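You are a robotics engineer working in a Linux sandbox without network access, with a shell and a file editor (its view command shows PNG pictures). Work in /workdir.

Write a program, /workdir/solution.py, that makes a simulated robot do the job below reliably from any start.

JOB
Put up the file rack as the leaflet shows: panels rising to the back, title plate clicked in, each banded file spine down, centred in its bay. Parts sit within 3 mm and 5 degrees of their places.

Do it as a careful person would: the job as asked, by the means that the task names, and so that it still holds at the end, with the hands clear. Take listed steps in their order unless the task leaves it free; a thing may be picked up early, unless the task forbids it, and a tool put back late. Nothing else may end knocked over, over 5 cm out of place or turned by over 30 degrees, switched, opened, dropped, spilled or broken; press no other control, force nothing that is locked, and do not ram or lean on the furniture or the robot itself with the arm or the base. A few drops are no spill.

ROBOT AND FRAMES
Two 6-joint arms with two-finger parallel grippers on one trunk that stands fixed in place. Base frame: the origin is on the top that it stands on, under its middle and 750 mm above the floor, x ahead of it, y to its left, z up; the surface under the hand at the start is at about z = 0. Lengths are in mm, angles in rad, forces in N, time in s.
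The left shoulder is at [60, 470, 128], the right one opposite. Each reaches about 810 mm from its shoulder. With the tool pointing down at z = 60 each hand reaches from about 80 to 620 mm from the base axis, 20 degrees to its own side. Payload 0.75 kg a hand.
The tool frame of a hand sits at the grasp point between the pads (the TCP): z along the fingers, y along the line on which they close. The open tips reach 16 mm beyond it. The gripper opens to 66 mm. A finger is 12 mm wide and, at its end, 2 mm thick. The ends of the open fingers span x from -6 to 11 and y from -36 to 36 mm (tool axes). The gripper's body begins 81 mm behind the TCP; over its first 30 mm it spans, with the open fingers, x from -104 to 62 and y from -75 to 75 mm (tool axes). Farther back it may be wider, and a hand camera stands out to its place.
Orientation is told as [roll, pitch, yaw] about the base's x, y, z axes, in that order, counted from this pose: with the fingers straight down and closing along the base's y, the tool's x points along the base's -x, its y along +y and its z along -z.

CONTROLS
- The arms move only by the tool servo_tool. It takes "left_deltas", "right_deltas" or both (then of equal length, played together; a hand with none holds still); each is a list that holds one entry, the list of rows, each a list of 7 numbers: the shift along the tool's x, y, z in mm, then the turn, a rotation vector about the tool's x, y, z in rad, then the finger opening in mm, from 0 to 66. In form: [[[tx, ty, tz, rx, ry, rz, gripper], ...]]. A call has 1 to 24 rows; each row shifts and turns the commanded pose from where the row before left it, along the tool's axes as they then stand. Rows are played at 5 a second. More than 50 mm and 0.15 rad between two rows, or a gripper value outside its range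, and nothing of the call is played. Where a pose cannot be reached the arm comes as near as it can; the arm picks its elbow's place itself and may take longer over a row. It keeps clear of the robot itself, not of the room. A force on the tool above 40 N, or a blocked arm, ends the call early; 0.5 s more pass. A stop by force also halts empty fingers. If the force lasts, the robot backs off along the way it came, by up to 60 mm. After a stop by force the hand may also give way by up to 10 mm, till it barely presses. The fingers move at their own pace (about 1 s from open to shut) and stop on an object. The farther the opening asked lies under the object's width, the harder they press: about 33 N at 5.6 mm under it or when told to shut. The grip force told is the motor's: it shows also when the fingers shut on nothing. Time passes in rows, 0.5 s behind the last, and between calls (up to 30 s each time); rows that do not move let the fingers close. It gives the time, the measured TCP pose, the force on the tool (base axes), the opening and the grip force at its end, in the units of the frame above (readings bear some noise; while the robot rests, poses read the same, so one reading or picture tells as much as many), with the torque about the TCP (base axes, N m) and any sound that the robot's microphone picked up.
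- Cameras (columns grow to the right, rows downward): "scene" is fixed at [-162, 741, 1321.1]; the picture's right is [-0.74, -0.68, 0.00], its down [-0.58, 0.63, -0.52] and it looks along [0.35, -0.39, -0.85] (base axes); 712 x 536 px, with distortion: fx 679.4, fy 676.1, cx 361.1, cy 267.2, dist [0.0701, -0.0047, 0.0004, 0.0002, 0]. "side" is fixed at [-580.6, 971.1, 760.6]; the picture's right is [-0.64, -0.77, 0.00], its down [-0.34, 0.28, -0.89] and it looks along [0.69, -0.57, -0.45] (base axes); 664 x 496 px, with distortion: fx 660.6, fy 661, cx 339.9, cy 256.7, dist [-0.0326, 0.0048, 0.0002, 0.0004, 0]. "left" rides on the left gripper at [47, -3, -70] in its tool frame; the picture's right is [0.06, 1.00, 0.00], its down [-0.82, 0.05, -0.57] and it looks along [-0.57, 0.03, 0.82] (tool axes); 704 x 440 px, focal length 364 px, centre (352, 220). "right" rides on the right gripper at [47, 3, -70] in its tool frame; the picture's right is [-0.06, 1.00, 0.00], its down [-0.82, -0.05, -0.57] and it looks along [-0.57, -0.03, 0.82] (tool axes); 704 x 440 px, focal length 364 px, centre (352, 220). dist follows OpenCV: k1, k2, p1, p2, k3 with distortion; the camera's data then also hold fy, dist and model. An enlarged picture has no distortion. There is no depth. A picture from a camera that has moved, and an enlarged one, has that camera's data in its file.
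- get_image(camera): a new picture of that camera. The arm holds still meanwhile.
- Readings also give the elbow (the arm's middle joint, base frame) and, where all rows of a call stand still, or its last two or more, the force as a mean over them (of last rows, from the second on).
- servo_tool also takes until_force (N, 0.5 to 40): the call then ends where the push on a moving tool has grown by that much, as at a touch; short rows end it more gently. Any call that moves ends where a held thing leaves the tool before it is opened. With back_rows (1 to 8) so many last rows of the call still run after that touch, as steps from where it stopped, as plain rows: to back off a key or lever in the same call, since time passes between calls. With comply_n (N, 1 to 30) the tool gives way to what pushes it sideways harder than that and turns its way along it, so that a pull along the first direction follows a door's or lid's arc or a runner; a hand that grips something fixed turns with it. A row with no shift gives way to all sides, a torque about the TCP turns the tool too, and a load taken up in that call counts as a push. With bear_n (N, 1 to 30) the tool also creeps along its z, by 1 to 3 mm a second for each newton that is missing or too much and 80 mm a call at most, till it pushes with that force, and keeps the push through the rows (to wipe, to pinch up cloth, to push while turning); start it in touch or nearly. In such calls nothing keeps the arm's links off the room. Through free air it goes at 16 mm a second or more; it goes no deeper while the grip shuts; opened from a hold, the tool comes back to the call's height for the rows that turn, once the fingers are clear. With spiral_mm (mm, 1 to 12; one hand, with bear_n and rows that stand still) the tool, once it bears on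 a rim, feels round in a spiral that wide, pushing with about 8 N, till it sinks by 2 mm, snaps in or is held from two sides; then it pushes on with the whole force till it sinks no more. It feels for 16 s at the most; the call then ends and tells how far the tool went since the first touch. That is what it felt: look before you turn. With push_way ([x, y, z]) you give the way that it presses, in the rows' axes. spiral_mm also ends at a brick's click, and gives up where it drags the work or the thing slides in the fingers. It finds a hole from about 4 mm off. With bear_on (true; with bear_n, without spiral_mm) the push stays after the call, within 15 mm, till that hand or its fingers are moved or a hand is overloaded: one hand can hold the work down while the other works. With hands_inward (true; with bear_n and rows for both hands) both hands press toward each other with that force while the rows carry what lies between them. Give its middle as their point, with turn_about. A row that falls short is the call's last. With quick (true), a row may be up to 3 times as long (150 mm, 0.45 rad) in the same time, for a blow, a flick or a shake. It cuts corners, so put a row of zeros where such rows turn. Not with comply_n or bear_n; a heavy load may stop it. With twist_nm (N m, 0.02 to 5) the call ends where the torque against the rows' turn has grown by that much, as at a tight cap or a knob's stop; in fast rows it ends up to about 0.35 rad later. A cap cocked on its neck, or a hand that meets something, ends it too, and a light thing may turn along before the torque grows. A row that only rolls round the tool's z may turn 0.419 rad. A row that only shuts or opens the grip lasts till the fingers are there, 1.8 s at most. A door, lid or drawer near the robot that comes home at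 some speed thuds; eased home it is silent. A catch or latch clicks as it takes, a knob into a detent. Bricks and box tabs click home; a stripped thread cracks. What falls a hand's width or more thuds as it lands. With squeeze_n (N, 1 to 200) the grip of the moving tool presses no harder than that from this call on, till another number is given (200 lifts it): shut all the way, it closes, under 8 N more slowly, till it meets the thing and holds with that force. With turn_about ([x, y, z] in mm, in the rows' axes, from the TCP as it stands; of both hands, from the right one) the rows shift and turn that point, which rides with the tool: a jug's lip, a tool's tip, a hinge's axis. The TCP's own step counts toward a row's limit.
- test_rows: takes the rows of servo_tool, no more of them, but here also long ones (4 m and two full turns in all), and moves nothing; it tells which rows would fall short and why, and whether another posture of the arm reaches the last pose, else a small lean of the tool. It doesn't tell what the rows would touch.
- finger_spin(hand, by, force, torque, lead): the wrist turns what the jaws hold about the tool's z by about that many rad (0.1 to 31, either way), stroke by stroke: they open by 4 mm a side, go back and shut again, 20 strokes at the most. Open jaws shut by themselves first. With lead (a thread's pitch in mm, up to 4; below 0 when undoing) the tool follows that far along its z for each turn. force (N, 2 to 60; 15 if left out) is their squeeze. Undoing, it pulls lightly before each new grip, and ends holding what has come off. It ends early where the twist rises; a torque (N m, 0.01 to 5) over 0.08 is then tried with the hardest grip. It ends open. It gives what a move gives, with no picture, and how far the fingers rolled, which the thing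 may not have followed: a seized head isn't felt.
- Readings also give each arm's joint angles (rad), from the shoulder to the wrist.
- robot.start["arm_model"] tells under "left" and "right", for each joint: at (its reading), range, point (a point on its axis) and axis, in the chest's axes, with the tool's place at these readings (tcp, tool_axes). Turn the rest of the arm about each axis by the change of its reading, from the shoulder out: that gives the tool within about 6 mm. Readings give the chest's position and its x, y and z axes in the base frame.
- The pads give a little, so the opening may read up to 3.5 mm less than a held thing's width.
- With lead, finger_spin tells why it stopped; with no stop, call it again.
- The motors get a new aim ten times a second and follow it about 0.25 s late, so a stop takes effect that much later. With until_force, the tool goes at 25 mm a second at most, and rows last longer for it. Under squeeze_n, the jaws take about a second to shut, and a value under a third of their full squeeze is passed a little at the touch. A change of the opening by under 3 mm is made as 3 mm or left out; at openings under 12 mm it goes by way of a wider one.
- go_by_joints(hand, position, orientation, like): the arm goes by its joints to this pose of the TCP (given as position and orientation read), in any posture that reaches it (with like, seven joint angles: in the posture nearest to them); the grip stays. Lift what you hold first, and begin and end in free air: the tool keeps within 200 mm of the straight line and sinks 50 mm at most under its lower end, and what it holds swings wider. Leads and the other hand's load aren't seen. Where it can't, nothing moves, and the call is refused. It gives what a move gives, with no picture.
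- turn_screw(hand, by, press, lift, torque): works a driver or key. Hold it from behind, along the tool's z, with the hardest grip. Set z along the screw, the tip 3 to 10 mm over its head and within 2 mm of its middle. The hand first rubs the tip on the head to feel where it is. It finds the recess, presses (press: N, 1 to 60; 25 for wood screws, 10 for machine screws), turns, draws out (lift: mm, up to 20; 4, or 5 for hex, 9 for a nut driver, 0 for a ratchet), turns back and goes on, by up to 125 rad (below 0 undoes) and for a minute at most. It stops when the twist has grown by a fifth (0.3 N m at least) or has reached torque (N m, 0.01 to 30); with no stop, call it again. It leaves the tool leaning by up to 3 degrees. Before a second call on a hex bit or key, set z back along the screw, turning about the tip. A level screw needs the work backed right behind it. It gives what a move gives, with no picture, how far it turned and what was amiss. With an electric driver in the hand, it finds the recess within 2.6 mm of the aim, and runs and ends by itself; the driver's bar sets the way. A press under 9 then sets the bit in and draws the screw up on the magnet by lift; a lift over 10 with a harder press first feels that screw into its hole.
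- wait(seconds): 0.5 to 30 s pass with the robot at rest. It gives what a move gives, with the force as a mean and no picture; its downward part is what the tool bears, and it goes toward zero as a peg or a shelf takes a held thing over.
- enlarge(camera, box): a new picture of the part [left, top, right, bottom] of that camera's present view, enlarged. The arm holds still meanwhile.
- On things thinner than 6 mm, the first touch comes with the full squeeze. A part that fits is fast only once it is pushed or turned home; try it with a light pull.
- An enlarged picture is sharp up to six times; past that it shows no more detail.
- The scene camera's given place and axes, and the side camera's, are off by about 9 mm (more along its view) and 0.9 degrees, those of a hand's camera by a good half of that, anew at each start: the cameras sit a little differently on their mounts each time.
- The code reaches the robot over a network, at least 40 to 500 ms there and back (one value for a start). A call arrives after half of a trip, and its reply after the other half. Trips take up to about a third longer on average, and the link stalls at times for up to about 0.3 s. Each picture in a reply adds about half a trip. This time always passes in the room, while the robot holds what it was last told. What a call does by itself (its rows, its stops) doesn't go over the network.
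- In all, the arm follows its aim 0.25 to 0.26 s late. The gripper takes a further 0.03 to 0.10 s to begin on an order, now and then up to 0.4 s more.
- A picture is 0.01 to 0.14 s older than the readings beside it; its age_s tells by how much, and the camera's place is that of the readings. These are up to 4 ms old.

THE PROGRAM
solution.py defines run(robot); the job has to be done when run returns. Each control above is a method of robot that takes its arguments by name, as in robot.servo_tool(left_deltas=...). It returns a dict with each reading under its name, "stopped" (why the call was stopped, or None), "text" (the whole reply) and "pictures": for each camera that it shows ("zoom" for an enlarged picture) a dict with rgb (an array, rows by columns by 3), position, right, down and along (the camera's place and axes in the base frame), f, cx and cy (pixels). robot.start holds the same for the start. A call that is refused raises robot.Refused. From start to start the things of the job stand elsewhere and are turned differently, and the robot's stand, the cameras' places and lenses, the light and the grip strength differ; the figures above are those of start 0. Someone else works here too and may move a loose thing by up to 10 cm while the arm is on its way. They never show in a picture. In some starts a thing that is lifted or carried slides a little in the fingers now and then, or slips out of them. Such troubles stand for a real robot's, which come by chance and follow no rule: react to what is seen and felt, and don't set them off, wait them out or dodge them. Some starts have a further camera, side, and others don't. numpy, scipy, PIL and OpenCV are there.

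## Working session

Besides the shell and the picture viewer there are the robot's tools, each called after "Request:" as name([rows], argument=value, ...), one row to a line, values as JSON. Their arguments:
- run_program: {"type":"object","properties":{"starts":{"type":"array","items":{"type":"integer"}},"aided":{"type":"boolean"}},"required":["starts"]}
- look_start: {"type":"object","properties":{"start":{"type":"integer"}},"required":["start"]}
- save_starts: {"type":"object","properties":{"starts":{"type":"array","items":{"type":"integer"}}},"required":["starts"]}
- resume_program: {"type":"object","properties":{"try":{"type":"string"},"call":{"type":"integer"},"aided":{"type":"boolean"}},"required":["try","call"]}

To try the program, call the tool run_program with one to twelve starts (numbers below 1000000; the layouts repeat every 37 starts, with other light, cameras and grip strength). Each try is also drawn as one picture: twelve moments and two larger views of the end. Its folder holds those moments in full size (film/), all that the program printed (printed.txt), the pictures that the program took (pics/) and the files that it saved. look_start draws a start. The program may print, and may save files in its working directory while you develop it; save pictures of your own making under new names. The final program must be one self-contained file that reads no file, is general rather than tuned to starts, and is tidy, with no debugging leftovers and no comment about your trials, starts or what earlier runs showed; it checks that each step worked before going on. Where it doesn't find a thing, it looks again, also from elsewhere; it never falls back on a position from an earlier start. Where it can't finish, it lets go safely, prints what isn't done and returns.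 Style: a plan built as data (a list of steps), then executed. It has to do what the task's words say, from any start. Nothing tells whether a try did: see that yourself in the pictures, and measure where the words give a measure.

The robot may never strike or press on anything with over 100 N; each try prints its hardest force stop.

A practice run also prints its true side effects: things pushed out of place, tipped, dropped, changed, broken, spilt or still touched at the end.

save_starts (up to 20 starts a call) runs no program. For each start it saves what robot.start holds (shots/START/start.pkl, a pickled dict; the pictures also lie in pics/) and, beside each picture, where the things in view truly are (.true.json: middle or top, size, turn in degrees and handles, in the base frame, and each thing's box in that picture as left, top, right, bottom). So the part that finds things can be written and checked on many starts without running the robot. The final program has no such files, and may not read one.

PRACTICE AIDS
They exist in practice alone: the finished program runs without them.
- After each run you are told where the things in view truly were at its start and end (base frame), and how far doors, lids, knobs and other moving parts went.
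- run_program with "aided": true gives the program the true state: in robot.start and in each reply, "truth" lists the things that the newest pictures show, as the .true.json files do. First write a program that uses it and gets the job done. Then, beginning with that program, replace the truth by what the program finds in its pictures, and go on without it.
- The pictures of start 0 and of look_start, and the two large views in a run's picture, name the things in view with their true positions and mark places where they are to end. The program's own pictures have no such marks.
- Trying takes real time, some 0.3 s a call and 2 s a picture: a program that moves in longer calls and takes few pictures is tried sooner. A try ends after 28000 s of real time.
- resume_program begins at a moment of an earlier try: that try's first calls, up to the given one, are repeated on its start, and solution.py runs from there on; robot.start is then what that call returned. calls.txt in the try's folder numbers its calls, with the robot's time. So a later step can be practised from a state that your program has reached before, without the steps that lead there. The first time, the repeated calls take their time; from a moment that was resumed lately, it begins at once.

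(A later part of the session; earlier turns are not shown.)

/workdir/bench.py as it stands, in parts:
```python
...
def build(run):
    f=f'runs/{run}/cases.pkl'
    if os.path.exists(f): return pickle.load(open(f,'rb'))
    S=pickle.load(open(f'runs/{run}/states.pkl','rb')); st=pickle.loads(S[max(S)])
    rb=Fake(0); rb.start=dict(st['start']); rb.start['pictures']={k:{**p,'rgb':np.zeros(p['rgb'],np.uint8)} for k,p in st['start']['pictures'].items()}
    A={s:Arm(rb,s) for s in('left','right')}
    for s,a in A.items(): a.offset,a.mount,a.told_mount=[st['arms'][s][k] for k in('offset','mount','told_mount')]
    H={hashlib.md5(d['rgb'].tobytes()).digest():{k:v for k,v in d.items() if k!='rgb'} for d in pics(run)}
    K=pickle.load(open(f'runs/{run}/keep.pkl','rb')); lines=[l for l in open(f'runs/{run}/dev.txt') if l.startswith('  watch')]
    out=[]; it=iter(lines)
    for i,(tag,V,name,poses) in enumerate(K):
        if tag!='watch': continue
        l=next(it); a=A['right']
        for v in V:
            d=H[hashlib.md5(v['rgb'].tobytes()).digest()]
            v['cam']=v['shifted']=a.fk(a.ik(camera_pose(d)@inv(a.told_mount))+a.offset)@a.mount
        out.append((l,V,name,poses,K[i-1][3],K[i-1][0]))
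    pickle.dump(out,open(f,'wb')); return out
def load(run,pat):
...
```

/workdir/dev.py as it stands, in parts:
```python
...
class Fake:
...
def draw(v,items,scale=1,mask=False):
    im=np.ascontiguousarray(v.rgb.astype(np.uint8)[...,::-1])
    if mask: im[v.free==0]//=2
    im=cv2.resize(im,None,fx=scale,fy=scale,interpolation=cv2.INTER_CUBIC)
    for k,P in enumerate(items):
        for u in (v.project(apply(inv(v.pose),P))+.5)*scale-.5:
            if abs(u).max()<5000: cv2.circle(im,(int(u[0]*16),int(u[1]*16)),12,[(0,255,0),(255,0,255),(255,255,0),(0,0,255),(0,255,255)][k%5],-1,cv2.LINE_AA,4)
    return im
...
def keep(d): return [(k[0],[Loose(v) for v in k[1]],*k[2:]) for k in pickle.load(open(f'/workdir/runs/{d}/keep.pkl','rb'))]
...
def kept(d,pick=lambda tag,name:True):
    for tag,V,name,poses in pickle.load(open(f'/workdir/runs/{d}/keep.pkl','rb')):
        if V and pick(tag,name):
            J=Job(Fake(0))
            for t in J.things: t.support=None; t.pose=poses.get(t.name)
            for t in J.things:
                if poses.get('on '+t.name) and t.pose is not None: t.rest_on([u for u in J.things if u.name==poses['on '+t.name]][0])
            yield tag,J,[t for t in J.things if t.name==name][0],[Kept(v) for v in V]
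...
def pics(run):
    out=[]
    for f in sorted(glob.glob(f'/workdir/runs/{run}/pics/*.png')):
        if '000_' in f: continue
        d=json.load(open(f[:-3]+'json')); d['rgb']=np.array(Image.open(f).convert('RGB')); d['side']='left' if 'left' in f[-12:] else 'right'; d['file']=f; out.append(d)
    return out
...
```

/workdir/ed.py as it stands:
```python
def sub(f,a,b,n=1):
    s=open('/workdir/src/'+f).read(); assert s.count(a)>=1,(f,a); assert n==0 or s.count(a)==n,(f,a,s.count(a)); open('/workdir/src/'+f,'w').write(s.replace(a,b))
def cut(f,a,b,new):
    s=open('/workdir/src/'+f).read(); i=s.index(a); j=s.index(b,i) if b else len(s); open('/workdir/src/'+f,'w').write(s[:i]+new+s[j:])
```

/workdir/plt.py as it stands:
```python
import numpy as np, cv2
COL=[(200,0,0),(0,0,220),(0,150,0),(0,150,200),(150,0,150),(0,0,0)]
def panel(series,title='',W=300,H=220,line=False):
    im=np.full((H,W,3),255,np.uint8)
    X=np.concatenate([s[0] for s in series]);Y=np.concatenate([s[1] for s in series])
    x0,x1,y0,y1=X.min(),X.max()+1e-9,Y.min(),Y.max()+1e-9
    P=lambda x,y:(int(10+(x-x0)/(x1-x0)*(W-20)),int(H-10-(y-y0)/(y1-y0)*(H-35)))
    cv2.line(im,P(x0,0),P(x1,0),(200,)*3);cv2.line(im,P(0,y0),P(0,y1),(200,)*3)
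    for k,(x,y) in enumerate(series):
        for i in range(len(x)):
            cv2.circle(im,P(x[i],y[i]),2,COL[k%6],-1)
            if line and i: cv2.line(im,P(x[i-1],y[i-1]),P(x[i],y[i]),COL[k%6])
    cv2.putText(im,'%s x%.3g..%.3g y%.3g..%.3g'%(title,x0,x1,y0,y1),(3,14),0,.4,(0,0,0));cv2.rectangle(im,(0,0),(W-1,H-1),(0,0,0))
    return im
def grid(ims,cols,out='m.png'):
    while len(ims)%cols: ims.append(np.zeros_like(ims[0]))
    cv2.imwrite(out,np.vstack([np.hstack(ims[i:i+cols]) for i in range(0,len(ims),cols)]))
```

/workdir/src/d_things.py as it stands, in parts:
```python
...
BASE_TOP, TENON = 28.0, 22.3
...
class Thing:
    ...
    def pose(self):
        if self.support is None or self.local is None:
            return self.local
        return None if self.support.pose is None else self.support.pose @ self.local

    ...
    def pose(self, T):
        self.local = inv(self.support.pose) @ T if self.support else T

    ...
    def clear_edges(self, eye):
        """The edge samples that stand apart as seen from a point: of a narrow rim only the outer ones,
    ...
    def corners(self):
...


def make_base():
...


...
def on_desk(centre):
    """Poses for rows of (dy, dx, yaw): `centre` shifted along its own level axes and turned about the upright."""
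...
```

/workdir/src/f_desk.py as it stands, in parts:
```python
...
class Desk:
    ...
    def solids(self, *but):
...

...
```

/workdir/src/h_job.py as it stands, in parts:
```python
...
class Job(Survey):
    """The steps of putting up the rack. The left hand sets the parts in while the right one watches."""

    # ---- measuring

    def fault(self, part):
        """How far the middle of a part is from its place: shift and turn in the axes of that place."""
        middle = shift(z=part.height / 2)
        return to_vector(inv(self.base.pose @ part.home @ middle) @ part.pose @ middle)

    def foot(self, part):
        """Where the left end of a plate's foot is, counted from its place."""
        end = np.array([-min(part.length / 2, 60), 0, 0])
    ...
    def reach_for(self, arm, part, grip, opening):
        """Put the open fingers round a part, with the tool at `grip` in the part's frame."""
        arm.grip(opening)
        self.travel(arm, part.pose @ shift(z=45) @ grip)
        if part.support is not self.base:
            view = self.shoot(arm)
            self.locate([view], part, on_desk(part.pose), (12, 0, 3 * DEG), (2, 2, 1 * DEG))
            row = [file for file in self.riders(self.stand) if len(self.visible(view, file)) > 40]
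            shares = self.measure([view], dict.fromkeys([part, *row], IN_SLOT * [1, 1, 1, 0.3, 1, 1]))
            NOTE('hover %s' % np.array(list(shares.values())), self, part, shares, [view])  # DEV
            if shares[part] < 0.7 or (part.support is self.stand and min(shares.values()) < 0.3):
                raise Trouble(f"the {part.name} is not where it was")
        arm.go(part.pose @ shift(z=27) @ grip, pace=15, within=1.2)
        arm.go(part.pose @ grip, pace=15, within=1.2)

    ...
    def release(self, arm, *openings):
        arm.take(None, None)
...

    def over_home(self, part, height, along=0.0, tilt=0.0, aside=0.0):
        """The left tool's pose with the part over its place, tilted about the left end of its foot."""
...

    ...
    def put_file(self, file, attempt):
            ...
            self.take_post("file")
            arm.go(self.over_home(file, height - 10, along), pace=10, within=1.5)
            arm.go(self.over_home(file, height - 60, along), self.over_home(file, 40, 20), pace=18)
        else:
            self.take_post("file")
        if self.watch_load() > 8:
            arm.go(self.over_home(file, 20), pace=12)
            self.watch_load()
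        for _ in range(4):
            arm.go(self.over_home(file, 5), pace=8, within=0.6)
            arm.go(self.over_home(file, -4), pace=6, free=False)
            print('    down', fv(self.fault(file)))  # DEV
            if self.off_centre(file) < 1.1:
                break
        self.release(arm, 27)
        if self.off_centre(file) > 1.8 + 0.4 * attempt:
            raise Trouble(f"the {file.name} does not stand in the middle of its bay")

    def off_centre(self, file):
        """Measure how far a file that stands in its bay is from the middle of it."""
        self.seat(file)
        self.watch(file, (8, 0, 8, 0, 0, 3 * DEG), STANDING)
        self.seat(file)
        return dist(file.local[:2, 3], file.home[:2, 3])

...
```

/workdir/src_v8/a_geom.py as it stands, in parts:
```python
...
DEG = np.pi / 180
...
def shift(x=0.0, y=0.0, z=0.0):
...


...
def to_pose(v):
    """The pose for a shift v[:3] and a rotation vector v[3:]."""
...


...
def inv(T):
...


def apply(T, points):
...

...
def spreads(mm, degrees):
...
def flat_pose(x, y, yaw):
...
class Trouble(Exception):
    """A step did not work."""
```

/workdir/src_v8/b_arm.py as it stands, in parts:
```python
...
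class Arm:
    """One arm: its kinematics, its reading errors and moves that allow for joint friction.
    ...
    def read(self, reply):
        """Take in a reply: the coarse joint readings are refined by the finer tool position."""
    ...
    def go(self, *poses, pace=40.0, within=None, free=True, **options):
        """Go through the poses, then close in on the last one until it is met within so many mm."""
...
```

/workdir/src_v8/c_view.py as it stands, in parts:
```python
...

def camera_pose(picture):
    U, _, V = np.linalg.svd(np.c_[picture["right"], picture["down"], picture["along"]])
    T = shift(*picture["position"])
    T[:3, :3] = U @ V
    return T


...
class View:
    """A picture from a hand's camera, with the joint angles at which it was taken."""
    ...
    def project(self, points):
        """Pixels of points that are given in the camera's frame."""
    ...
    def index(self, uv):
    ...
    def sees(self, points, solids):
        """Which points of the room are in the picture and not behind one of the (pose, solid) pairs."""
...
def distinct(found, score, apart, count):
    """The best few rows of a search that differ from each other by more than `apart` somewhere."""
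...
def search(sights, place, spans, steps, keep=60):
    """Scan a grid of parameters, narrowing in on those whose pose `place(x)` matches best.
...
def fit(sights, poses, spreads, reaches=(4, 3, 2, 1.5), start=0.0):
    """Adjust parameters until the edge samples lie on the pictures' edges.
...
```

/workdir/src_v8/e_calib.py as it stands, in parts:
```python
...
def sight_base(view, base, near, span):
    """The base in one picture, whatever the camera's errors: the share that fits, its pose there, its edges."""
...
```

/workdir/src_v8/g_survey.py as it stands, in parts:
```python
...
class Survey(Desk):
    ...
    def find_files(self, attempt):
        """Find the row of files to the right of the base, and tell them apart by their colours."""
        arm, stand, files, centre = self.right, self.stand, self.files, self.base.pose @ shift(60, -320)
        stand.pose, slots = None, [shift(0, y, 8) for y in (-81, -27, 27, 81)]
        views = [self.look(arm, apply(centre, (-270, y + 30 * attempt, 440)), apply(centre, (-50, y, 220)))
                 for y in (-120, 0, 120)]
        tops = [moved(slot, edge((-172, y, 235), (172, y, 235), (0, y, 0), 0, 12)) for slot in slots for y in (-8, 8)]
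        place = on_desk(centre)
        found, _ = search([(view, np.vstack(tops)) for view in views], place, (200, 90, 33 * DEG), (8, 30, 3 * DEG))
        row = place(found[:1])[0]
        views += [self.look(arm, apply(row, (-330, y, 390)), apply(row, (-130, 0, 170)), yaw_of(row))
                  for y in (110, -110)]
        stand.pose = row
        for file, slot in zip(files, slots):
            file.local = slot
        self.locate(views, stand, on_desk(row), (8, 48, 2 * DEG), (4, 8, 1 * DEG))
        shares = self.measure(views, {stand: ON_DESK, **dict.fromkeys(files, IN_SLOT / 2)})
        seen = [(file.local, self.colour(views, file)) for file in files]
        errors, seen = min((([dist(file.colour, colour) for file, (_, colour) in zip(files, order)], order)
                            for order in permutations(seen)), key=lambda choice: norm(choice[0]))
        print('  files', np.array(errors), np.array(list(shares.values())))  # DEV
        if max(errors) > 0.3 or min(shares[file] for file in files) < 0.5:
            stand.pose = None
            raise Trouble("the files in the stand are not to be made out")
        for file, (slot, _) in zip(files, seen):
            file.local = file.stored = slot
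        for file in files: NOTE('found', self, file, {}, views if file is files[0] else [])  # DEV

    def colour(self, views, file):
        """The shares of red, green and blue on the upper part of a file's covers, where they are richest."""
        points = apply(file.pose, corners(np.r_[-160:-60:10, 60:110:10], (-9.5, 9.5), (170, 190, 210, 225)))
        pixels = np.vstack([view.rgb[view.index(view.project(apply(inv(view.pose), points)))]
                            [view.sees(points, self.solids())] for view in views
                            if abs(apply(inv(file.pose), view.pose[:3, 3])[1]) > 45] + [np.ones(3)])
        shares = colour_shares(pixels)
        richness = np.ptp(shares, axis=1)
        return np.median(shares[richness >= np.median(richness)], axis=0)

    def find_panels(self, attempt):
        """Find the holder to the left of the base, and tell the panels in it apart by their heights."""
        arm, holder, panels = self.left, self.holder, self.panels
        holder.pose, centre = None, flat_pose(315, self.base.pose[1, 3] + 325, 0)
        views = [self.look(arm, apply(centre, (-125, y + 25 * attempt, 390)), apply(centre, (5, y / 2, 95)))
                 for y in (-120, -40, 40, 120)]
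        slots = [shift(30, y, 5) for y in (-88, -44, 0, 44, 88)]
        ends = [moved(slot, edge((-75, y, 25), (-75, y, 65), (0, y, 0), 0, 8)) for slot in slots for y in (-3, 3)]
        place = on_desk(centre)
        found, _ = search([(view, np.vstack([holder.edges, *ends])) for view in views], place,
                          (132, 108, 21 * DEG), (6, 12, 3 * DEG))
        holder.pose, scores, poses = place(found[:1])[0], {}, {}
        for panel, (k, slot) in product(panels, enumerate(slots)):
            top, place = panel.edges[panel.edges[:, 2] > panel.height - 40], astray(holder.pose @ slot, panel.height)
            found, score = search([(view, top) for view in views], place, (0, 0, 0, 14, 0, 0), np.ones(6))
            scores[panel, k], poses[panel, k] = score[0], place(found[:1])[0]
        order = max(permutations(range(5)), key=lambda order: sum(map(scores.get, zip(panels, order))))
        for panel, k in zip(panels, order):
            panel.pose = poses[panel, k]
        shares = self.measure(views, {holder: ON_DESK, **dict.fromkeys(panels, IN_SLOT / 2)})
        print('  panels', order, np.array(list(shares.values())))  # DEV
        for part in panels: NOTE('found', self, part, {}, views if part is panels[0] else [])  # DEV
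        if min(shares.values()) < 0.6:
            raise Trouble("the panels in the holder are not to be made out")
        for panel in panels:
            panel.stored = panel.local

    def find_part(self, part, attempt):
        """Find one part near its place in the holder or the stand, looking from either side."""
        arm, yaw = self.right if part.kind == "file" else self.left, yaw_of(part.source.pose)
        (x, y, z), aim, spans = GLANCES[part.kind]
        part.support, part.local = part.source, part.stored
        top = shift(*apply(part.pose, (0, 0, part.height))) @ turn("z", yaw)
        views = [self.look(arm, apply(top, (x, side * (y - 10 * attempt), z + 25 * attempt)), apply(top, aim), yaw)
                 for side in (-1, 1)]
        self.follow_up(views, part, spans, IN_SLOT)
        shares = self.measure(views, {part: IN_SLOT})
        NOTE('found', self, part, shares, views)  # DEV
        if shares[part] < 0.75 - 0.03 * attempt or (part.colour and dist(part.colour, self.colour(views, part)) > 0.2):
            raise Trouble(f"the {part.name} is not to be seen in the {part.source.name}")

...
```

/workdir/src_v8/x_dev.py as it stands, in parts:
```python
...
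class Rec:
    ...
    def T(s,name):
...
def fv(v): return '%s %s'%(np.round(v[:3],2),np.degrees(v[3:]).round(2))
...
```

```bash
cd /workdir; python - <<'E'
import re,glob,numpy as np
np.set_printoptions(precision=2,suppress=True,linewidth=200)
A=[]
for f in sorted(glob.glob('runs/030*/dev.txt')):
    L=open(f).read().split('\n'); k=0
    for i,l in enumerate(L):
        if l.startswith('=='): k=0
        if l.startswith('    down') and L[i+1].startswith('  watch'):
            d=[np.array(x.split(),float) for x in re.findall(r'\[([^\]]*)\]',l)]
            w=[np.array(x.split(),float) for x in re.findall(r'\[([^\]]*)\]',L[i+1])]
            rel=[np.nan]*2
            if L[i+2].startswith('  watch'):
                r=[np.array(x.split(),float) for x in re.findall(r'\[([^\]]*)\]',L[i+2])]; rel=[r[1][0],r[1][1]+r[2][0]*2.05]
            A.append([k,d[0][0]-d[1][1]*2.05,d[0][1]+d[1][0]*2.05,d[0][2],w[1][0],w[1][1]+w[2][0]*2.05,*rel]); k+=1
            print(f[14:17],np.array(A[-1]))
A=np.array(A)
for s in (A[:,0]==0,A[:,0]>0): print(s.sum(),np.nanmean(A[s],0),np.nanstd(A[s],0))
print(np.corrcoef(A[:,1:6].T))
E
cat > t17.py <<'E'
from dev import *
ims=[]
tag,J,part,V=[c for c in kept('030_start230',lambda t,n:t=='found' and n.startswith('yel'))][0]
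for v in V[1:]: ims.append(draw(v,[]))
grid(ims,2)
E
python t17.py
```

```text
222 [ 0.   -2.48 -1.29  0.22 -1.93  0.26   nan   nan]
222 [ 1.   -1.92 -0.7   0.13 -0.43 -0.39 -0.51 -0.28]
222 [ 0.   -2.55  0.07 -0.99 -0.83 -1.31   nan   nan]
222 [ 1.   -3.21 -0.99  0.04 -0.74 -0.96   nan   nan]
222 [ 2.   -2.52  0.75  0.08 -0.79  0.84   nan   nan]
222 [ 3.   -3.61 -1.49  0.53 -0.73 -0.98 -0.8  -0.93]
222 [ 0.   -5.38 -0.84  0.91 -2.42 -1.     nan   nan]
222 [ 1.   -2.7  -1.34  0.14 -0.44 -0.66 -0.51 -0.56]
222 [ 0.   -2.25 -0.11 -0.75 -0.16 -0.3  -0.1  -0.21]
224 [ 0.   -1.46 -0.69  1.19 -0.57  0.12 -0.54  0.12]
224 [ 0.   -3.   -1.55  0.71 -0.94 -0.59 -1.02 -1.13]
224 [ 0.   -3.12 -1.3   1.08 -0.97 -1.09   nan   nan]
224 [ 1.   -1.58  0.37 -0.21 -0.39  0.01 -0.42  0.2 ]
224 [ 0.   -2.82 -1.12  0.66 -0.82 -0.88   nan   nan]
224 [ 1.   -2.38 -2.19  0.17 -0.26 -1.35   nan   nan]
224 [ 2.   -3.02 -1.12  0.15 -0.47 -0.24 -0.57 -0.22]
225 [ 0.   -1.89 -1.38  0.03 -1.21 -0.41   nan   nan]
225 [ 1.   -1.82 -0.44 -0.14 -0.62 -0.26 -0.67 -0.24]
225 [ 0.   -2.76 -0.67  0.68 -1.19 -0.55   nan   nan]
225 [ 1.   -0.75 -1.39  0.14 -0.6  -1.38   nan   nan]
225 [ 2.   -1.8  -0.49  0.24 -0.03  0.02 -0.03  0.06]
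225 [ 0.   -2.41  0.1   0.48 -1.17  0.02   nan   nan]
225 [ 1.   -0.85 -2.04  0.44 -0.01 -1.38   nan   nan]
225 [ 2.   -1.06 -1.12  0.03  0.36 -1.67   nan   nan]
225 [ 3.   -1.95 -0.88  0.24 -0.28 -0.88 -0.34 -0.8 ]
225 [ 0.   -3.93 -2.64  0.84 -1.19 -1.76   nan   nan]
225 [ 1.   -0.28 -1.7  -0.05 -0.27 -1.86   nan   nan]
225 [ 2.   -3.44 -1.58 -0.08 -0.85 -0.71 -0.89 -0.55]
226 [ 0.   -2.02 -2.92 -0.46 -0.68 -1.04   nan   nan]
226 [ 1.   -2.06 -0.84  0.09 -0.08 -0.85 -0.22 -0.8 ]
226 [ 0.   -2.79 -1.36  1.21 -0.42 -1.94   nan   nan]
226 [ 1.   -3.08 -0.34  0.41 -0.98  0.11 -0.96  0.06]
226 [ 0.   -1.17 -0.54 -1.36  0.1  -2.2    nan   nan]
226 [ 1.   -2.99 -2.68  0.53 -0.57 -2.43   nan   nan]
226 [ 2.   -4.38 -0.    0.45 -1.89  0.03   nan   nan]
226 [ 3.   -3.01 -1.77  0.46 -1.61 -1.7  -1.53 -1.68]
227 [ 0.   -2.68 -1.81  1.13 -0.5  -1.45   nan   nan]
227 [ 1.   -1.67  0.45  0.09 -0.7   0.93   nan   nan]
227 [ 2.   -0.85 -0.33 -0.08 -0.11 -0.64 -0.16 -0.44]
227 [ 0.   -2.36 -1.26  1.22  0.66  0.22  0.66  0.19]
227 [ 0.   -3.88 -1.67  1.77 -1.18 -1.92   nan   nan]
227 [ 1.   -2.85  0.88  0.19 -0.84  0.61 -0.9   0.39]
227 [ 0.   -2.14 -1.64 -0.76  0.32 -3.13   nan   nan]
227 [ 1.   -4.81  0.46 -0.22 -1.01  0.62   nan   nan]
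227 [ 2.   -2.96  0.26  0.05 -0.86  0.8    nan   nan]
227 [ 3.   -2.96  1.25  0.1  -1.22  1.06 -1.27  1.01]
228 [ 0.   -2.58 -0.53  1.81  0.68  1.03   nan   nan]
228 [ 1.   -0.99 -0.07  0.07  0.36 -0.45  0.4  -0.35]
228 [ 0.   -1.86 -0.77 -1.49  1.35 -1.04   nan   nan]
228 [ 1.   -1.8   0.06 -0.25 -0.34  0.55  0.    0.53]
228 [ 0.   -3.13  0.25  0.89 -0.76  1.29   nan   nan]
228 [ 1.   -0.44 -1.04  0.34  0.04 -1.21   nan   nan]
228 [ 2.   -1.9  -1.21  0.12 -0.79 -0.93   nan   nan]
228 [ 3.   -2.44 -0.1   0.19  0.02 -0.32 -0.06 -0.23]
228 [ 0.   -0.87 -1.53  1.32  0.61 -1.59   nan   nan]
228 [ 1.   -2.2  -0.31  0.05 -0.43  0.11 -0.4   0.13]
229 [ 0.   -3.27 -0.86  0.48  0.68  0.42  0.87  0.76]
229 [ 0.   -2.16  0.04  1.04 -0.43 -0.74 -0.48  0.3 ]
229 [ 0.    0.03 -0.51 -1.45 -0.18 -1.44   nan   nan]
229 [ 1.   -3.11 -2.08  0.08 -0.41 -2.21   nan   nan]
229 [ 2.   -1.46 -1.35  0.26 -0.68 -1.84   nan   nan]
229 [ 3.   -1.76  0.62 -0.16 -0.34  0.46  0.19  0.5 ]
229 [ 0.   -4.35  0.8   0.96 -0.93  1.72   nan   nan]
229 [ 1.   -1.17 -1.12  0.15 -0.18 -1.24   nan   nan]
229 [ 2.   -1.25 -1.97 -0.16 -0.27 -2.34   nan   nan]
229 [ 3.   -1.5  -2.21  0.37 -0.34 -2.09 -0.32 -2.07]
229 [ 0.   -3.85  0.54  1.87  0.87  1.75   nan   nan]
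229 [ 1.   -2.39 -0.21  0.06 -0.8  -1.16   nan   nan]
229 [ 2.   -2.82 -0.89 -0.13 -1.28 -0.24   nan   nan]
229 [ 3.   -3.58 -1.    0.14 -0.45 -0.81 -0.76 -0.17]
230 [ 0.   -2.34 -2.5   0.35 -0.87 -2.68   nan   nan]
230 [ 1.   -1.46 -1.43  0.29 -0.39 -1.34   nan   nan]
230 [ 2.   -1.87  0.5  -0.01 -0.73  0.55 -0.68  0.6 ]
230 [ 0.   -2.6  -0.21  1.1  -1.95 -0.59   nan   nan]
230 [ 1.   -1.47 -1.59 -0.08 -0.59 -1.61   nan   nan]
230 [ 2.   -2.77 -1.06  0.19 -1.2  -0.83   nan   nan]
230 [ 3.   -3.1  -1.05 -0.02 -0.92 -1.2  -1.07 -0.99]
230 [ 0.   -3.02  0.37  1.32 -1.5  -0.82   nan   nan]
230 [ 1.   -3.13 -1.7   0.13 -0.76 -1.48   nan   nan]
230 [ 2.   -4.37 -1.05  0.22 -0.89 -1.24   nan   nan]
230 [ 3.   -0.33 -1.53  0.39  0.11 -1.38  0.19 -1.38]
230 [ 0.   -5.44 -1.25  1.34 -2.05 -1.68   nan   nan]
230 [ 1.   -3.94 -1.17 -0.04 -1.37 -1.4    nan   nan]
230 [ 2.   -3.48 -2.9   0.29 -1.   -3.52   nan   nan]
230 [ 3.   -2.52 -0.57  0.14 -1.03 -0.53 -1.02 -0.56]
32 [ 0.   -2.7  -0.9   0.54 -0.61 -0.73 -0.1   0.  ] [0.   1.12 0.9  0.95 0.9  1.16 0.67 0.58]
53 [ 1.72 -2.3  -0.86  0.12 -0.59 -0.77 -0.51 -0.34] [0.79 1.06 0.93 0.19 0.46 0.97 0.47 0.7 ]
[[ 1.   -0.07 -0.37  0.54 -0.17]
 [-0.07  1.   -0.06 -0.02  0.78]
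 [-0.37 -0.06  1.   -0.18  0.17]
 [ 0.54 -0.02 -0.18  1.    0.01]
 [-0.17  0.78  0.17  0.01  1.  ]]
```

View /workdir/m.png

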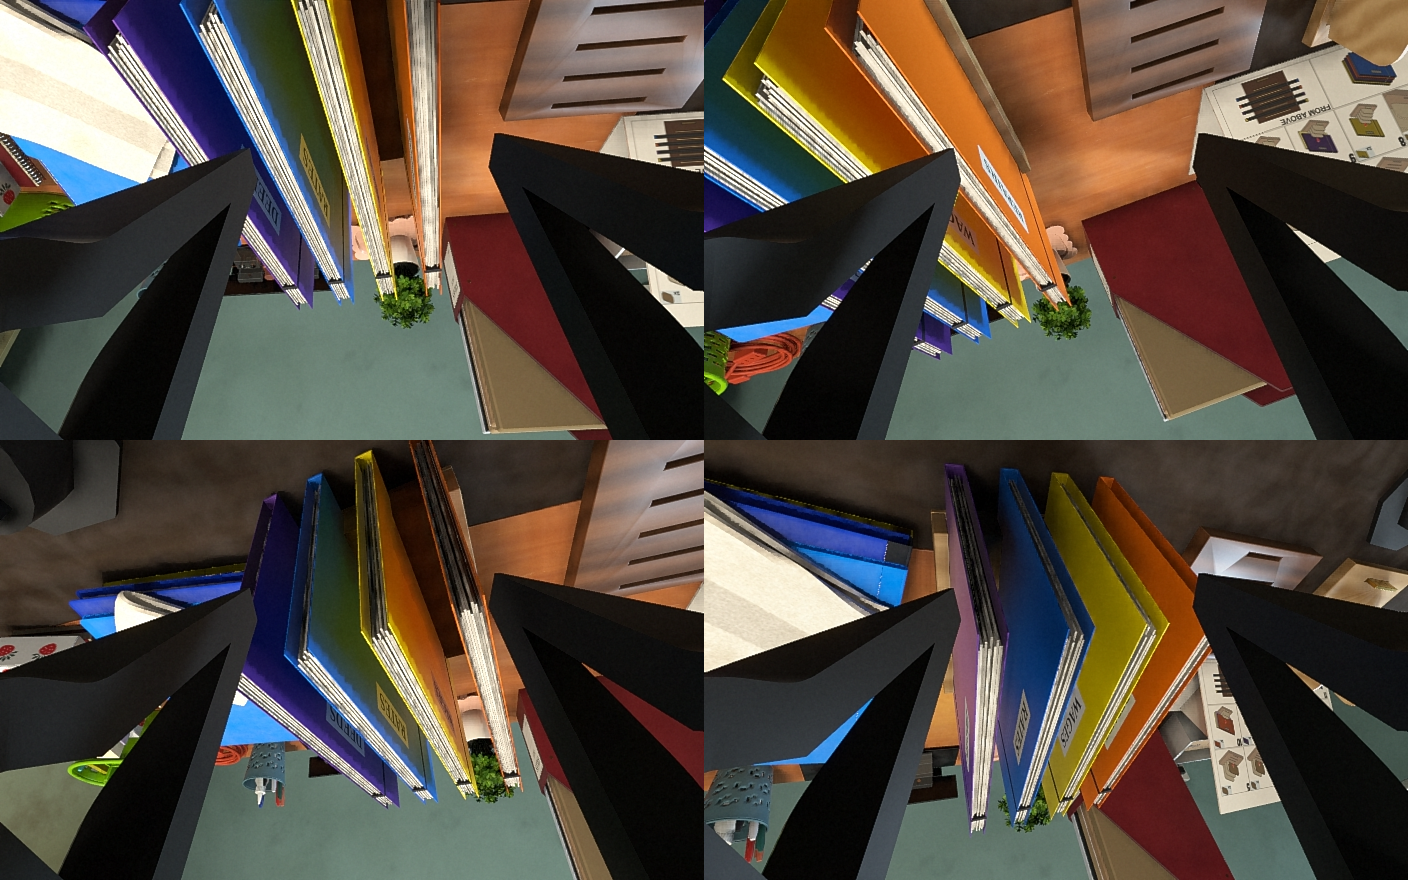

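```bash
cd /workdir; cat > t21.py <<'E'
from dev import *
D=[]
for run in sorted(os.listdir('runs')):
    if run[:3]<'024' or not os.path.exists(f'runs/{run}/keep.pkl'): continue
    try: tag,J,part,V=next(kept(run,lambda t,n:t=='found' and n.startswith('yel')))
    except Exception as e: continue
    if len(V)<5: continue
    F=sorted(J.files,key=lambda f:f.pose[1,3]); row=[]
    for file in F:
        loc=np.array(corners(np.r_[-170:-55:8, 60:110:8], (-9.5, 9.5), (150,170, 190, 205,215, 222,229)),float); points=apply(file.pose,loc); px=[]
        for view in V:
            if abs(apply(inv(file.pose), view.pose[:3, 3])[1]) > 45:
                s=view.sees(points,J.solids()); px.append(np.c_[loc,view.rgb[view.index(view.project(apply(inv(view.pose), points)))]][s])
        row.append(np.vstack(px))
    D.append((run,row))
pickle.dump(D,open('col.pkl','wb')); print(len(D))
E
python t21.py; cat > t22.py <<'E'
import pickle,numpy as np,cv2
from itertools import permutations
np.set_printoptions(precision=2,suppress=True,linewidth=200)
D=pickle.load(open('col.pkl','rb'))
def hue(p): return cv2.cvtColor(np.float32(p)[None]/255,cv2.COLOR_RGB2HSV)[0]
for run,row in D:
    out=''
    for P in row:
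        H=hue(P[P[:,2]>=190][:,3:]); H=H[H[:,1]>.25]; out+='%4d %-16s'%(len(H),np.percentile(H[:,0],[10,50,90]).astype(int))
    print('%-13s'%run,out)
E
python t22.py
```

```text
38
024_start38    264 [240 250 278]    408 [184 215 222]    235 [51 53 54]       148 [24 25 26]      
024_start40    166 [242 252 264]    424 [188 215 223]    376 [29 48 51]       244 [21 25 26]      
024_start48    263 [234 256 259]    362 [206 215 223]    346 [33 51 54]       253 [24 27 32]      
024_start55    243 [240 251 301]    334 [196 216 221]    436 [33 53 56]       105 [25 26 27]      
024_start57    391 [242 250 325]    339 [208 217 224]    279 [41 55 57]       163 [26 27 28]      
024_start63    231 [237 249 266]    454 [176 214 222]    408 [34 53 54]       323 [25 26 26]      
025_start38    264 [240 250 278]    411 [186 215 223]    235 [51 53 54]       150 [24 25 26]      
025_start48    262 [238 256 259]    363 [207 215 223]    477 [33 49 53]       229 [25 27 32]      
025_start55    249 [239 251 300]    332 [198 216 222]    434 [33 53 56]       112 [24 26 27]      
025_start63    232 [238 249 266]    456 [183 214 222]    405 [34 53 54]       328 [24 26 26]      
026_start100   246 [237 256 278]    445 [207 214 224]    395 [33 48 51]       279 [23 24 25]      
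026_start38    263 [238 250 278]    407 [193 215 223]    237 [51 53 54]       157 [24 25 26]      
026_start40    165 [243 252 264]    431 [190 215 222]    377 [29 48 51]       240 [22 25 26]      
026_start55    249 [240 252 300]    335 [198 216 222]    436 [33 54 56]       109 [25 25 26]      
026_start57    391 [242 250 324]    341 [208 217 223]    279 [42 55 57]       163 [26 27 28]      
026_start63    231 [238 249 267]    451 [183 214 222]    408 [33 53 54]       331 [24 26 26]      
028_start101   278 [240 257 282]    464 [211 216 224]    264 [51 54 57]       284 [23 26 27]      
028_start102   370 [240 248 340]    294 [169 216 222]    394 [27 37 52]       198 [20 25 26]      
028_start103   197 [246 253 267]    359 [209 217 227]    361 [36 49 55]       190 [21 26 27]      
028_start104   232 [242 259 264]    344 [210 214 223]    346 [39 50 54]       250 [25 26 27]      
028_start105   246 [241 251 255]    423 [207 215 224]    355 [37 54 57]       131 [26 26 28]      
028_start38    262 [238 250 278]    402 [191 215 224]    235 [51 53 53]       154 [24 25 26]      
028_start55    252 [240 252 302]    338 [198 216 221]    438 [33 54 56]       114 [25 26 26]      
028_start57    393 [242 250 323]    338 [209 216 223]    279 [41 55 57]       158 [26 27 28]      
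029_start101   279 [241 256 282]    478 [211 216 224]    266 [51 53 57]       291 [23 26 28]      
029_start102   366 [240 247 339]    295 [157 216 221]    396 [28 39 52]       196 [20 25 26]      
029_start104   233 [240 259 264]    346 [208 214 222]    344 [40 50 55]       247 [25 26 27]      
029_start105   247 [240 250 255]    423 [206 215 224]    355 [37 54 57]       124 [26 27 28]      
029_start110   220 [251 258 264]    435 [201 215 222]    355 [28 44 47]       264 [22 23 24]      
029_start55    250 [239 252 300]    337 [195 216 222]    436 [32 53 56]       114 [25 25 26]      
030_start222   280 [238 246 252]    328 [190 215 221]    392 [36 45 55]       158 [26 27 29]      
030_start224   350 [246 252 346]    287 [190 214 219]    380 [30 38 51]       139 [24 25 26]      
030_start225   176 [240 249 264]    445 [192 215 222]    352 [31 49 53]       233 [22 26 27]      
030_start226   268 [241 256 315]    292 [196 213 219]    278 [46 50 51]       155 [24 24 25]      
030_start227   191 [236 245 268]    364 [116 213 222]    267 [31 52 53]       211 [23 25 26]      
030_start228   276 [241 257 302]    461 [186 212 218]    378 [33 48 50]       301 [21 24 25]      
030_start229   245 [239 250 278]    380 [196 214 226]    246 [49 50 52]       283 [22 25 26]      
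030_start230   187 [233 245 258]    293 [ 92 213 218]    382 [28 46 51]       220 [24 25 27]      
```

```bash
cd /workdir; python - <<'E'
from ed import *
sub('c_view.py','''def camera_pose(picture):''','''def hue(pixels):
    """The median hue, in degrees, of those pixels that are not grey."""
    hues, richness, _ = cv2.cvtColor(np.float32(pixels).reshape(1, -1, 3), cv2.COLOR_RGB2HSV)[0].T
    return np.median(hues[richness > 0.25]) if richness.max() > 0.25 else np.inf


def camera_pose(picture):''')
cut('g_survey.py','    def colour(self','    def find_panels','''    def cover_hue(self, views, file):
        """The hue of a file's covers near its top, where its neighbours tint it least."""
        points = apply(file.pose, corners(np.r_[-170:-55:8, 60:110:8], (-9.5, 9.5), (190, 205, 215, 222, 229)))
        return hue(np.vstack([view.rgb[view.index(view.project(apply(inv(view.pose), points)))]
                              [view.sees(points, self.solids())] for view in views
                              if abs(apply(inv(file.pose), view.pose[:3, 3])[1]) > 45] + [np.ones(3)]))

''')
sub('g_survey.py','self.colour(views, file)) for file in files]','self.cover_hue(views, file)) for file in files]')
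sub('g_survey.py','[dist(file.colour, colour) for file, (_, colour) in zip(files, order)]','[abs(hue(file.colour) - shown) for file, (_, shown) in zip(files, order)]')
sub('g_survey.py','if max(errors) > 0.3 or','if max(errors) > 30 or')
sub('g_survey.py','''        if shares[part] < 0.75 - 0.03 * attempt or (part.colour and dist(part.colour, self.colour(views, part)) > 0.2):
''','''        strange = part.colour and abs(hue(part.colour) - self.cover_hue(views, part)) > 25
        if shares[part] < 0.75 - 0.03 * attempt or strange:
''')
sub('h_job.py','''        if part.support is not self.base:
            view''','''        if part.kind == "file" or part.support is not self.base:
            view''')
cut('h_job.py','''        for _ in range(4):
            arm.go(self.over_home(file, 5)''','''    def off_centre''','''        for tolerance in np.arange(1, 2.1, 0.2):
            arm.go(self.over_home(file, 5, self.lead[0], 0, self.lead[1]), pace=8, within=0.6)
            arm.go(self.over_home(file, -4, self.lead[0], 0, self.lead[1]), pace=6, free=False)
            print('    down', fv(self.fault(file)), self.lead)  # DEV
            miss = self.off_centre(file)
            self.lead = self.lead - 0.3 * np.clip(miss, -2, 2)
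            if norm(miss) < tolerance:
                break
        self.release(arm, 27)
        if norm(self.off_centre(file)) > 2.1 + 0.2 * attempt:
            raise Trouble(f"the {file.name} does not stand in the middle of its bay")

''')
sub('h_job.py','''        """Measure how far a file that stands in its bay is from the middle of it."""''','''        """Measure how far a file that stands in its bay is from the middle of it, along and across."""''')
sub('h_job.py','return dist(file.local[:2, 3], file.home[:2, 3])','return (inv(file.home) @ file.local)[:2, 3]')
sub('h_job.py','''    # ---- measuring
''','''    # How far beyond the middle of a bay the left hand has learnt to aim, along and across it.
    lead = np.zeros(2)

    # ---- measuring
''')
E
grep -n "files \|cal \|Could\|room" runs/030_start222/dev.txt | head; sed -n '/== make room for the files 0/,/== put in the 170/p' runs/030_start229/dev.txt | head -20;  grep -A8 "== fetch the orange file 0" runs/030_start227/dev.txt; ls runs/030_start222/pics | head -40
```

```text
2:Could not find the base: the left camera does not make out the base.
4:  cal [0.9  0.92 0.99 0.97 0.93 0.99 0.99 0.92] [-0.23  0.04 -0.6   0.26 -1.4   1.14] [-1.05 -0.13  0.19  1.19  0.36 -4.13]
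5:  cal base err [ 4.7 -1.1]
6:== find the files 0 57 123.8 19
7:  files [0.06 0.13 0.01 0.09] [0.   0.86 0.82 0.78 0.88]
22:== make room for the files 0 79 166.6 33
23:  room base sh 0.92/0.92 err [ 6.  -2.6]
24:    room [ 0. 42.] [ 0.59 -0.29  0.2 ]
25:    room 33.1 [-0.89 42.51 -1.58]
35:== make room for the files 0 130 272.3 40
== make room for the files 0 53 111.0 20
  room base sh 0.92/0.92 err [6.4 1.3]
    room [ 0. 42.] [ 0.72 -0.12  7.71]
  post base sh 0.98/0.98 err [4.2 1.8]
Could not make room for the files: the base has not come along.
== make room for the files 1 73 153.3 21
  post base sh 0.98/0.98 err [4.2 1.8]
  room base sh 0.93/0.93 err [6.1 1.5]
    room [-0.62 41.53] [-1.4  -0.88  2.3 ]
    room 33.0 [-3.21 40.76 -2.05]
  post base sh 0.96/0.96 err [4.8 3. ]
== put in the 170 mm panel 0 90 190.1 22
== make room for the files 0 121 248.8 26
== put in the 150 mm panel 0 121 248.8 26
  hover [0.96] 150 mm sh 0.00/0.96 err [-5.2 -1.6  0.5] t0
  post base sh 0.96/0.96 err [4.6 2.4]
  watch 150 mm sh 0.98/0.95 err [-0.2 -1.6  0.9] t4 fault [-2.01  1.79 52.94] [ 0.2  -4.17 -0.31]
    enter [ 4.04 -0.52 23.17] [ 2.98 -0.89 14.68] [ 2.98 -0.89 14.68]
    level [-0.65 -0.03 11.2 ]
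    in [1.86 1.14 2.19]
== fetch the orange file 0 443 901.3 125
  hover [0.91 0.29] orange sh 0.00/0.91 err [-1.2  1.9  2.6] t0
Could not fetch the orange file: the orange file is not where it was.
== fetch the orange file 1 450 919.4 126
  found orange sh 0.00/0.89 err [-3.4  0.5  0.3] t0
  hover [0.89 0.63] orange sh 0.00/0.89 err [-3.3  2.1  0.3] t0
    stand [ 3.82 -1.33  1.43] [-0.18 -0.94 -0.18]
== put in the orange file 0 478 981.8 132
  hover [0.99 0.63] orange sh 0.00/0.99 err [ 4.4  4.7 -0.2] t0
000_left.json
000_left.png
000_right.json
000_right.png
000_scene.json
000_scene.png
000_side.json
000_side.png
003_left.json
003_left.png
004_left.json
004_left.png
007_left.json
007_left.png
010_left.json
010_left.png
014_left.json
014_left.png
016_left.json
016_left.png
019_left.json
019_left.png
021_left.json
021_left.png
024_left.json
024_left.png
030_left.json
030_left.png
032_left.json
032_left.png
035_left.json
035_left.png
037_left.json
037_left.png
040_left.json
040_left.png
044_left.json
044_left.png
046_left.json
046_left.png
```

```bash
cd /workdir; cat > t23.py <<'E'
from dev import *
run='030_start222'
S=pickle.load(open(f'runs/{run}/states.pkl','rb')); st=pickle.loads(S[max(S)])
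rb=Fake(0); rb.start=dict(st['start']); rb.start['pictures']={k:{**p,'rgb':np.zeros(p['rgb'],np.uint8)} for k,p in st['start']['pictures'].items()}
a=Arm(rb,'left'); base=make_base(); ims=[]
for d in pics(run)[:9]:
    v=View(d,a); sh,seen,e=sight_base(v,base,flat_pose(322,178,0),72); print(d['file'][-12:],sh)
    ims.append(cv2.resize(draw(v,[apply(v.pose@seen,e[:,:3])] if seen is not None else []),None,fx=.75,fy=.75,interpolation=cv2.INTER_AREA))
grid(ims,3)
E
python t23.py
```

```text
003_left.png 0.7016574585635359
004_left.png 0.712707182320442
007_left.png 0.9
010_left.png 0.6183431952662722
014_left.png 0.6497326203208557
016_left.png 0.6881443298969072
019_left.png 0.7052631578947368
021_left.png 0.9716713881019831
024_left.png 0.7240356083086054
```

View /workdir/m.png

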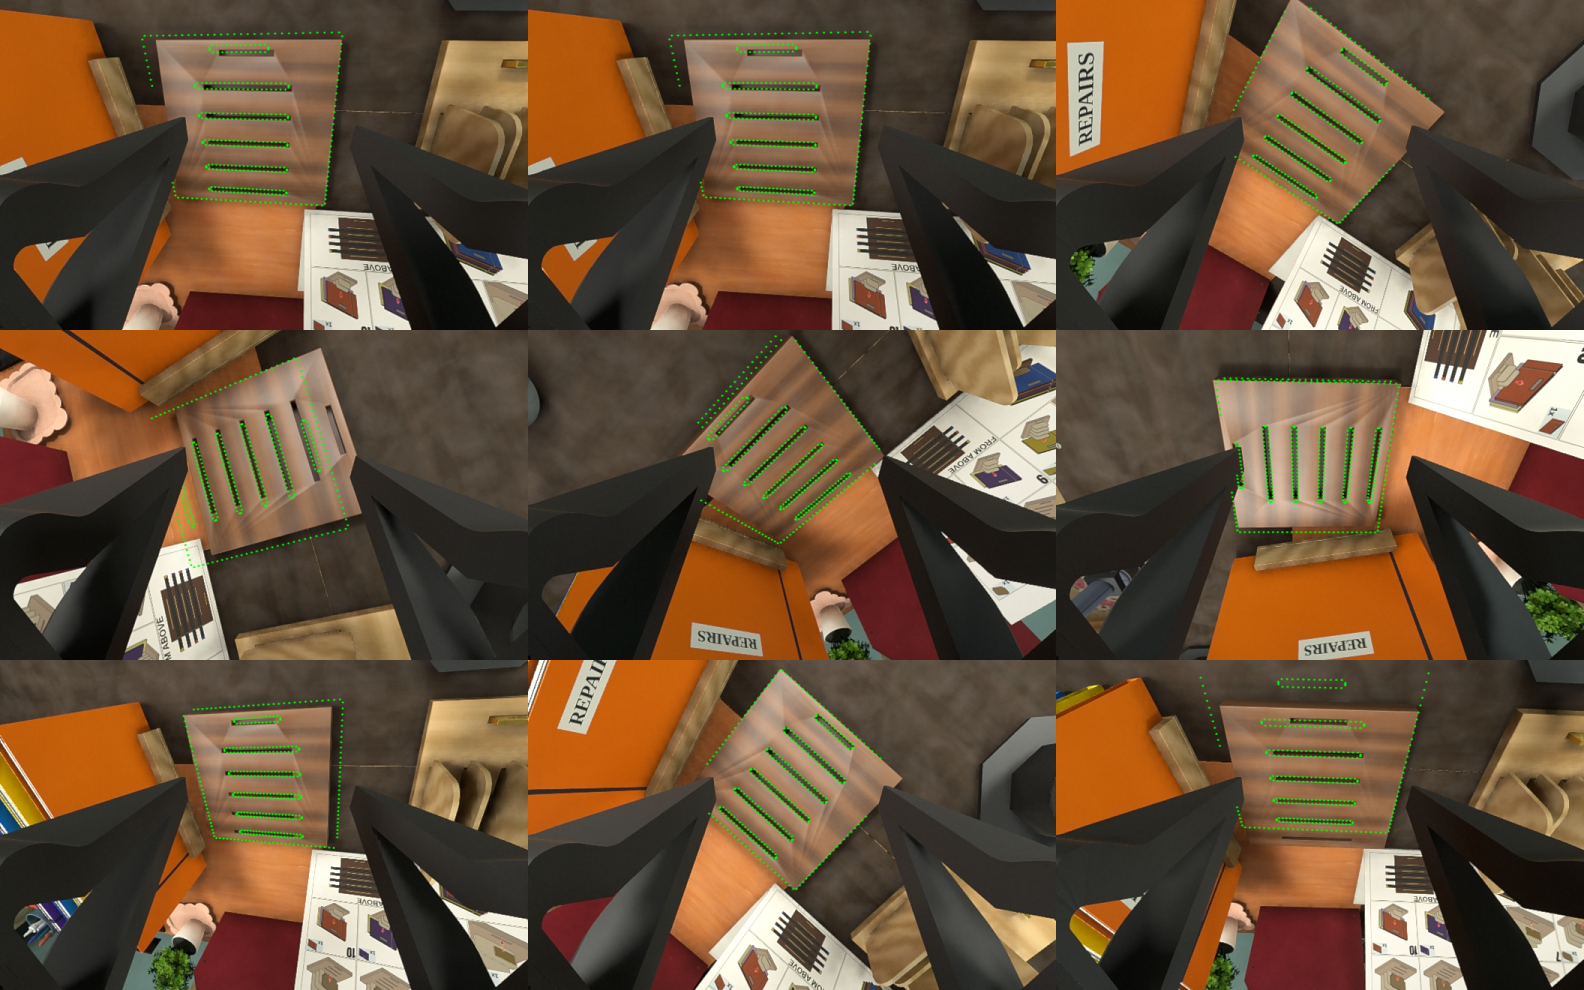

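```bash
cd /workdir; cat > t23.py <<'E'
from dev import *
import sys
def sight2(view, base, near, span, H=24, N=2):
    def place(rows):
        poses = on_desk(near)(rows); poses[:, 2, 3] += rows[:, 3]; return poses
    results = []
    clear = base.clear_edges(apply(inv(near), view.pose[:3, 3]))
    found, _ = distinct(*search([(view, clear)], place, (span, span, 12 * DEG, H), (8, 8, 4 * DEG, 12)),6,N)
    for pose,pitch in product(place(found),(0, -40, 40, -80, 80)):
        rough = pose @ shift(pitch, 0, BASE_TOP)
        edges = clear[view.sees(apply(rough @ shift(z=-BASE_TOP), clear[:, :3]), [])]
        if len(edges) > 0.45 * len(clear):
            def seen(x):
                return [inv(view.pose) @ rough @ to_pose(x) @ shift(z=-BASE_TOP)]
            x, shares = fit([(view, edges)], seen, spreads(15, 4), (8, 6, 4, 3, 2, 1.5))
            results.append((shares[0], seen(x)[0], edges))
    return max(results, key=lambda result: result[0], default=(0, None, None))
runs=[r for r in sorted(os.listdir('runs')) if r[:3] in('029','030')][int(sys.argv[1])::2]
for run in runs:
    S=pickle.load(open(f'runs/{run}/states.pkl','rb')); st=pickle.loads(S[max(S)])
    n=[k for k in sorted(S) if pickle.loads(S[k])['name']=='find the files'][0]
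    rb=Fake(0); rb.start=dict(st['start']); rb.start['pictures']={k:{**p,'rgb':np.zeros(p['rgb'],np.uint8)} for k,p in st['start']['pictures'].items()}
    A={s:Arm(rb,s) for s in('left','right')}; base=make_base(); out=[]; T=np.zeros(3)
    for f in sorted(glob.glob(f'runs/{run}/pics/*.png')):
        k=int(f.split('/')[-1][:3])
        if not 0<k<=n: continue
        d=json.load(open(f[:-3]+'json')); d['rgb']=np.array(Image.open(f).convert('RGB'))
        v=View(d,A['left' if 'left' in f[-12:] else 'right']); near=flat_pose(*st['first'][:2,3]+[5,-5],0); row=[]
        for j,g in enumerate((sight_base,lambda *a:sight2(*a,N=1),sight2)):
            t=time.time(); row.append(g(v,base,near,72)[0]); T[j]+=time.time()-t
        out.append(row)
    print(run,T/len(out)); print((np.array(out).T*100).astype(int),flush=True)
E
(timeout 575 python t23.py 0 > o0.txt 2>&1 & timeout 575 python t23.py 1 > o1.txt 2>&1; wait); cat o0.txt o1.txt
```

```text
029_start101 [0.99 2.25 2.25]
[[98 99 95 99 97 96 96 92 79]
 [98 99 95 99 97 96 96 92 79]
 [98 99 95 99 97 96 96 92 79]]
029_start104 [1.33 2.13 2.13]
[[99 97 96 98 98 97 92 95]
 [99 97 97 98 98 97 92 95]
 [99 97 97 98 98 97 92 95]]
029_start110 [1.22 2.51 2.4 ]
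[[94 99 97 92 98 98 95 97 99]
 [94 99 97 93 98 98 95 97 99]
 [94 99 97 93 98 98 95 97 99]]
030_start222 [1.24 2.22 2.53]
[[99 71 89 61 64 68 68 97 72 81 71 67 94 65 64 92 71 98 71]
 [98 98 89 97 97 89 89 97 97 89 91 97 93 95 96 92 87 98 97]
 [98 98 89 98 97 89 90 97 97 89 91 97 93 95 96 92 87 98 97]]
030_start225 [1.31 2.35 2.25]
[[100 100  98  99  98  93  94  91  77]
 [100 100  98  99  98  93  94  90  98]
 [100 100  98  99  98  93  94  91  98]]
030_start227 [1.26 2.12 2.44]
[[100  95  93  97 100  99  95  93]
 [100  95  93  97 100  99  95  93]
 [100  95  93  97 100  99  95  93]]
030_start229 [1.05 1.57 1.84]
[[ 55 100  98  94  99 100  96  97  99  98  99]
 [ 52 100  98  94  99 100  96  97  99  98  84]
 [ 55 100  98  94  99 100  96  97  99  98  99]]
029_start102 [1.33 2.12 2.4 ]
[[ 98  98 100  95  97  98  95  96  92]
 [ 98  98 100  95  97  98  95  96  92]
 [ 98  98 100  95  97  98  95  96  92]]
029_start105 [1.13 2.01 2.73]
[[99 99 99 99 97 96 96 94]
 [99 99 99 99 98 96 94 94]
 [99 99 99 99 98 96 94 94]]
029_start55 [1.19 2.36 2.8 ]
[[ 75  66  91  98  88  99  70  99  90  98  92  96]
 [ 99 100  91  98  89  99  98  99  89  98  92  96]
 [ 99 100  91  98  89  99  98  99  90  98  92  96]]
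030_start224 [1.2  2.29 2.37]
[[ 99 100  93  99  98  94  91  93]
 [ 99 100  93  99  98  94  91  93]
 [ 99 100  93  99  98  94  92  93]]
030_start226 [1.11 2.12 2.53]
[[95 83 45 64 48 72 75 98 38 69 66 92 72]
 [95 66 93 96 76 72 73 98 43 98 95 93 98]
 [95 68 93 97 76 72 97 98 81 98 95 93 98]]
030_start228 [1.14 2.07 2.33]
[[ 92 100  99  96  99  99  95  97  92  84]
 [ 92 100  99  96  99  99  95  97  92  84]
 [ 92 100  99  96  99  99  95  97  92  96]]
030_start230 [1.15 1.95 2.24]
[[ 98  98  92  92 100  92  75  98  98  43]
 [ 98  98  92  93 100  92  87  98  98  97]
 [ 98  98  92  93 100  92  95  98  98  97]]
```

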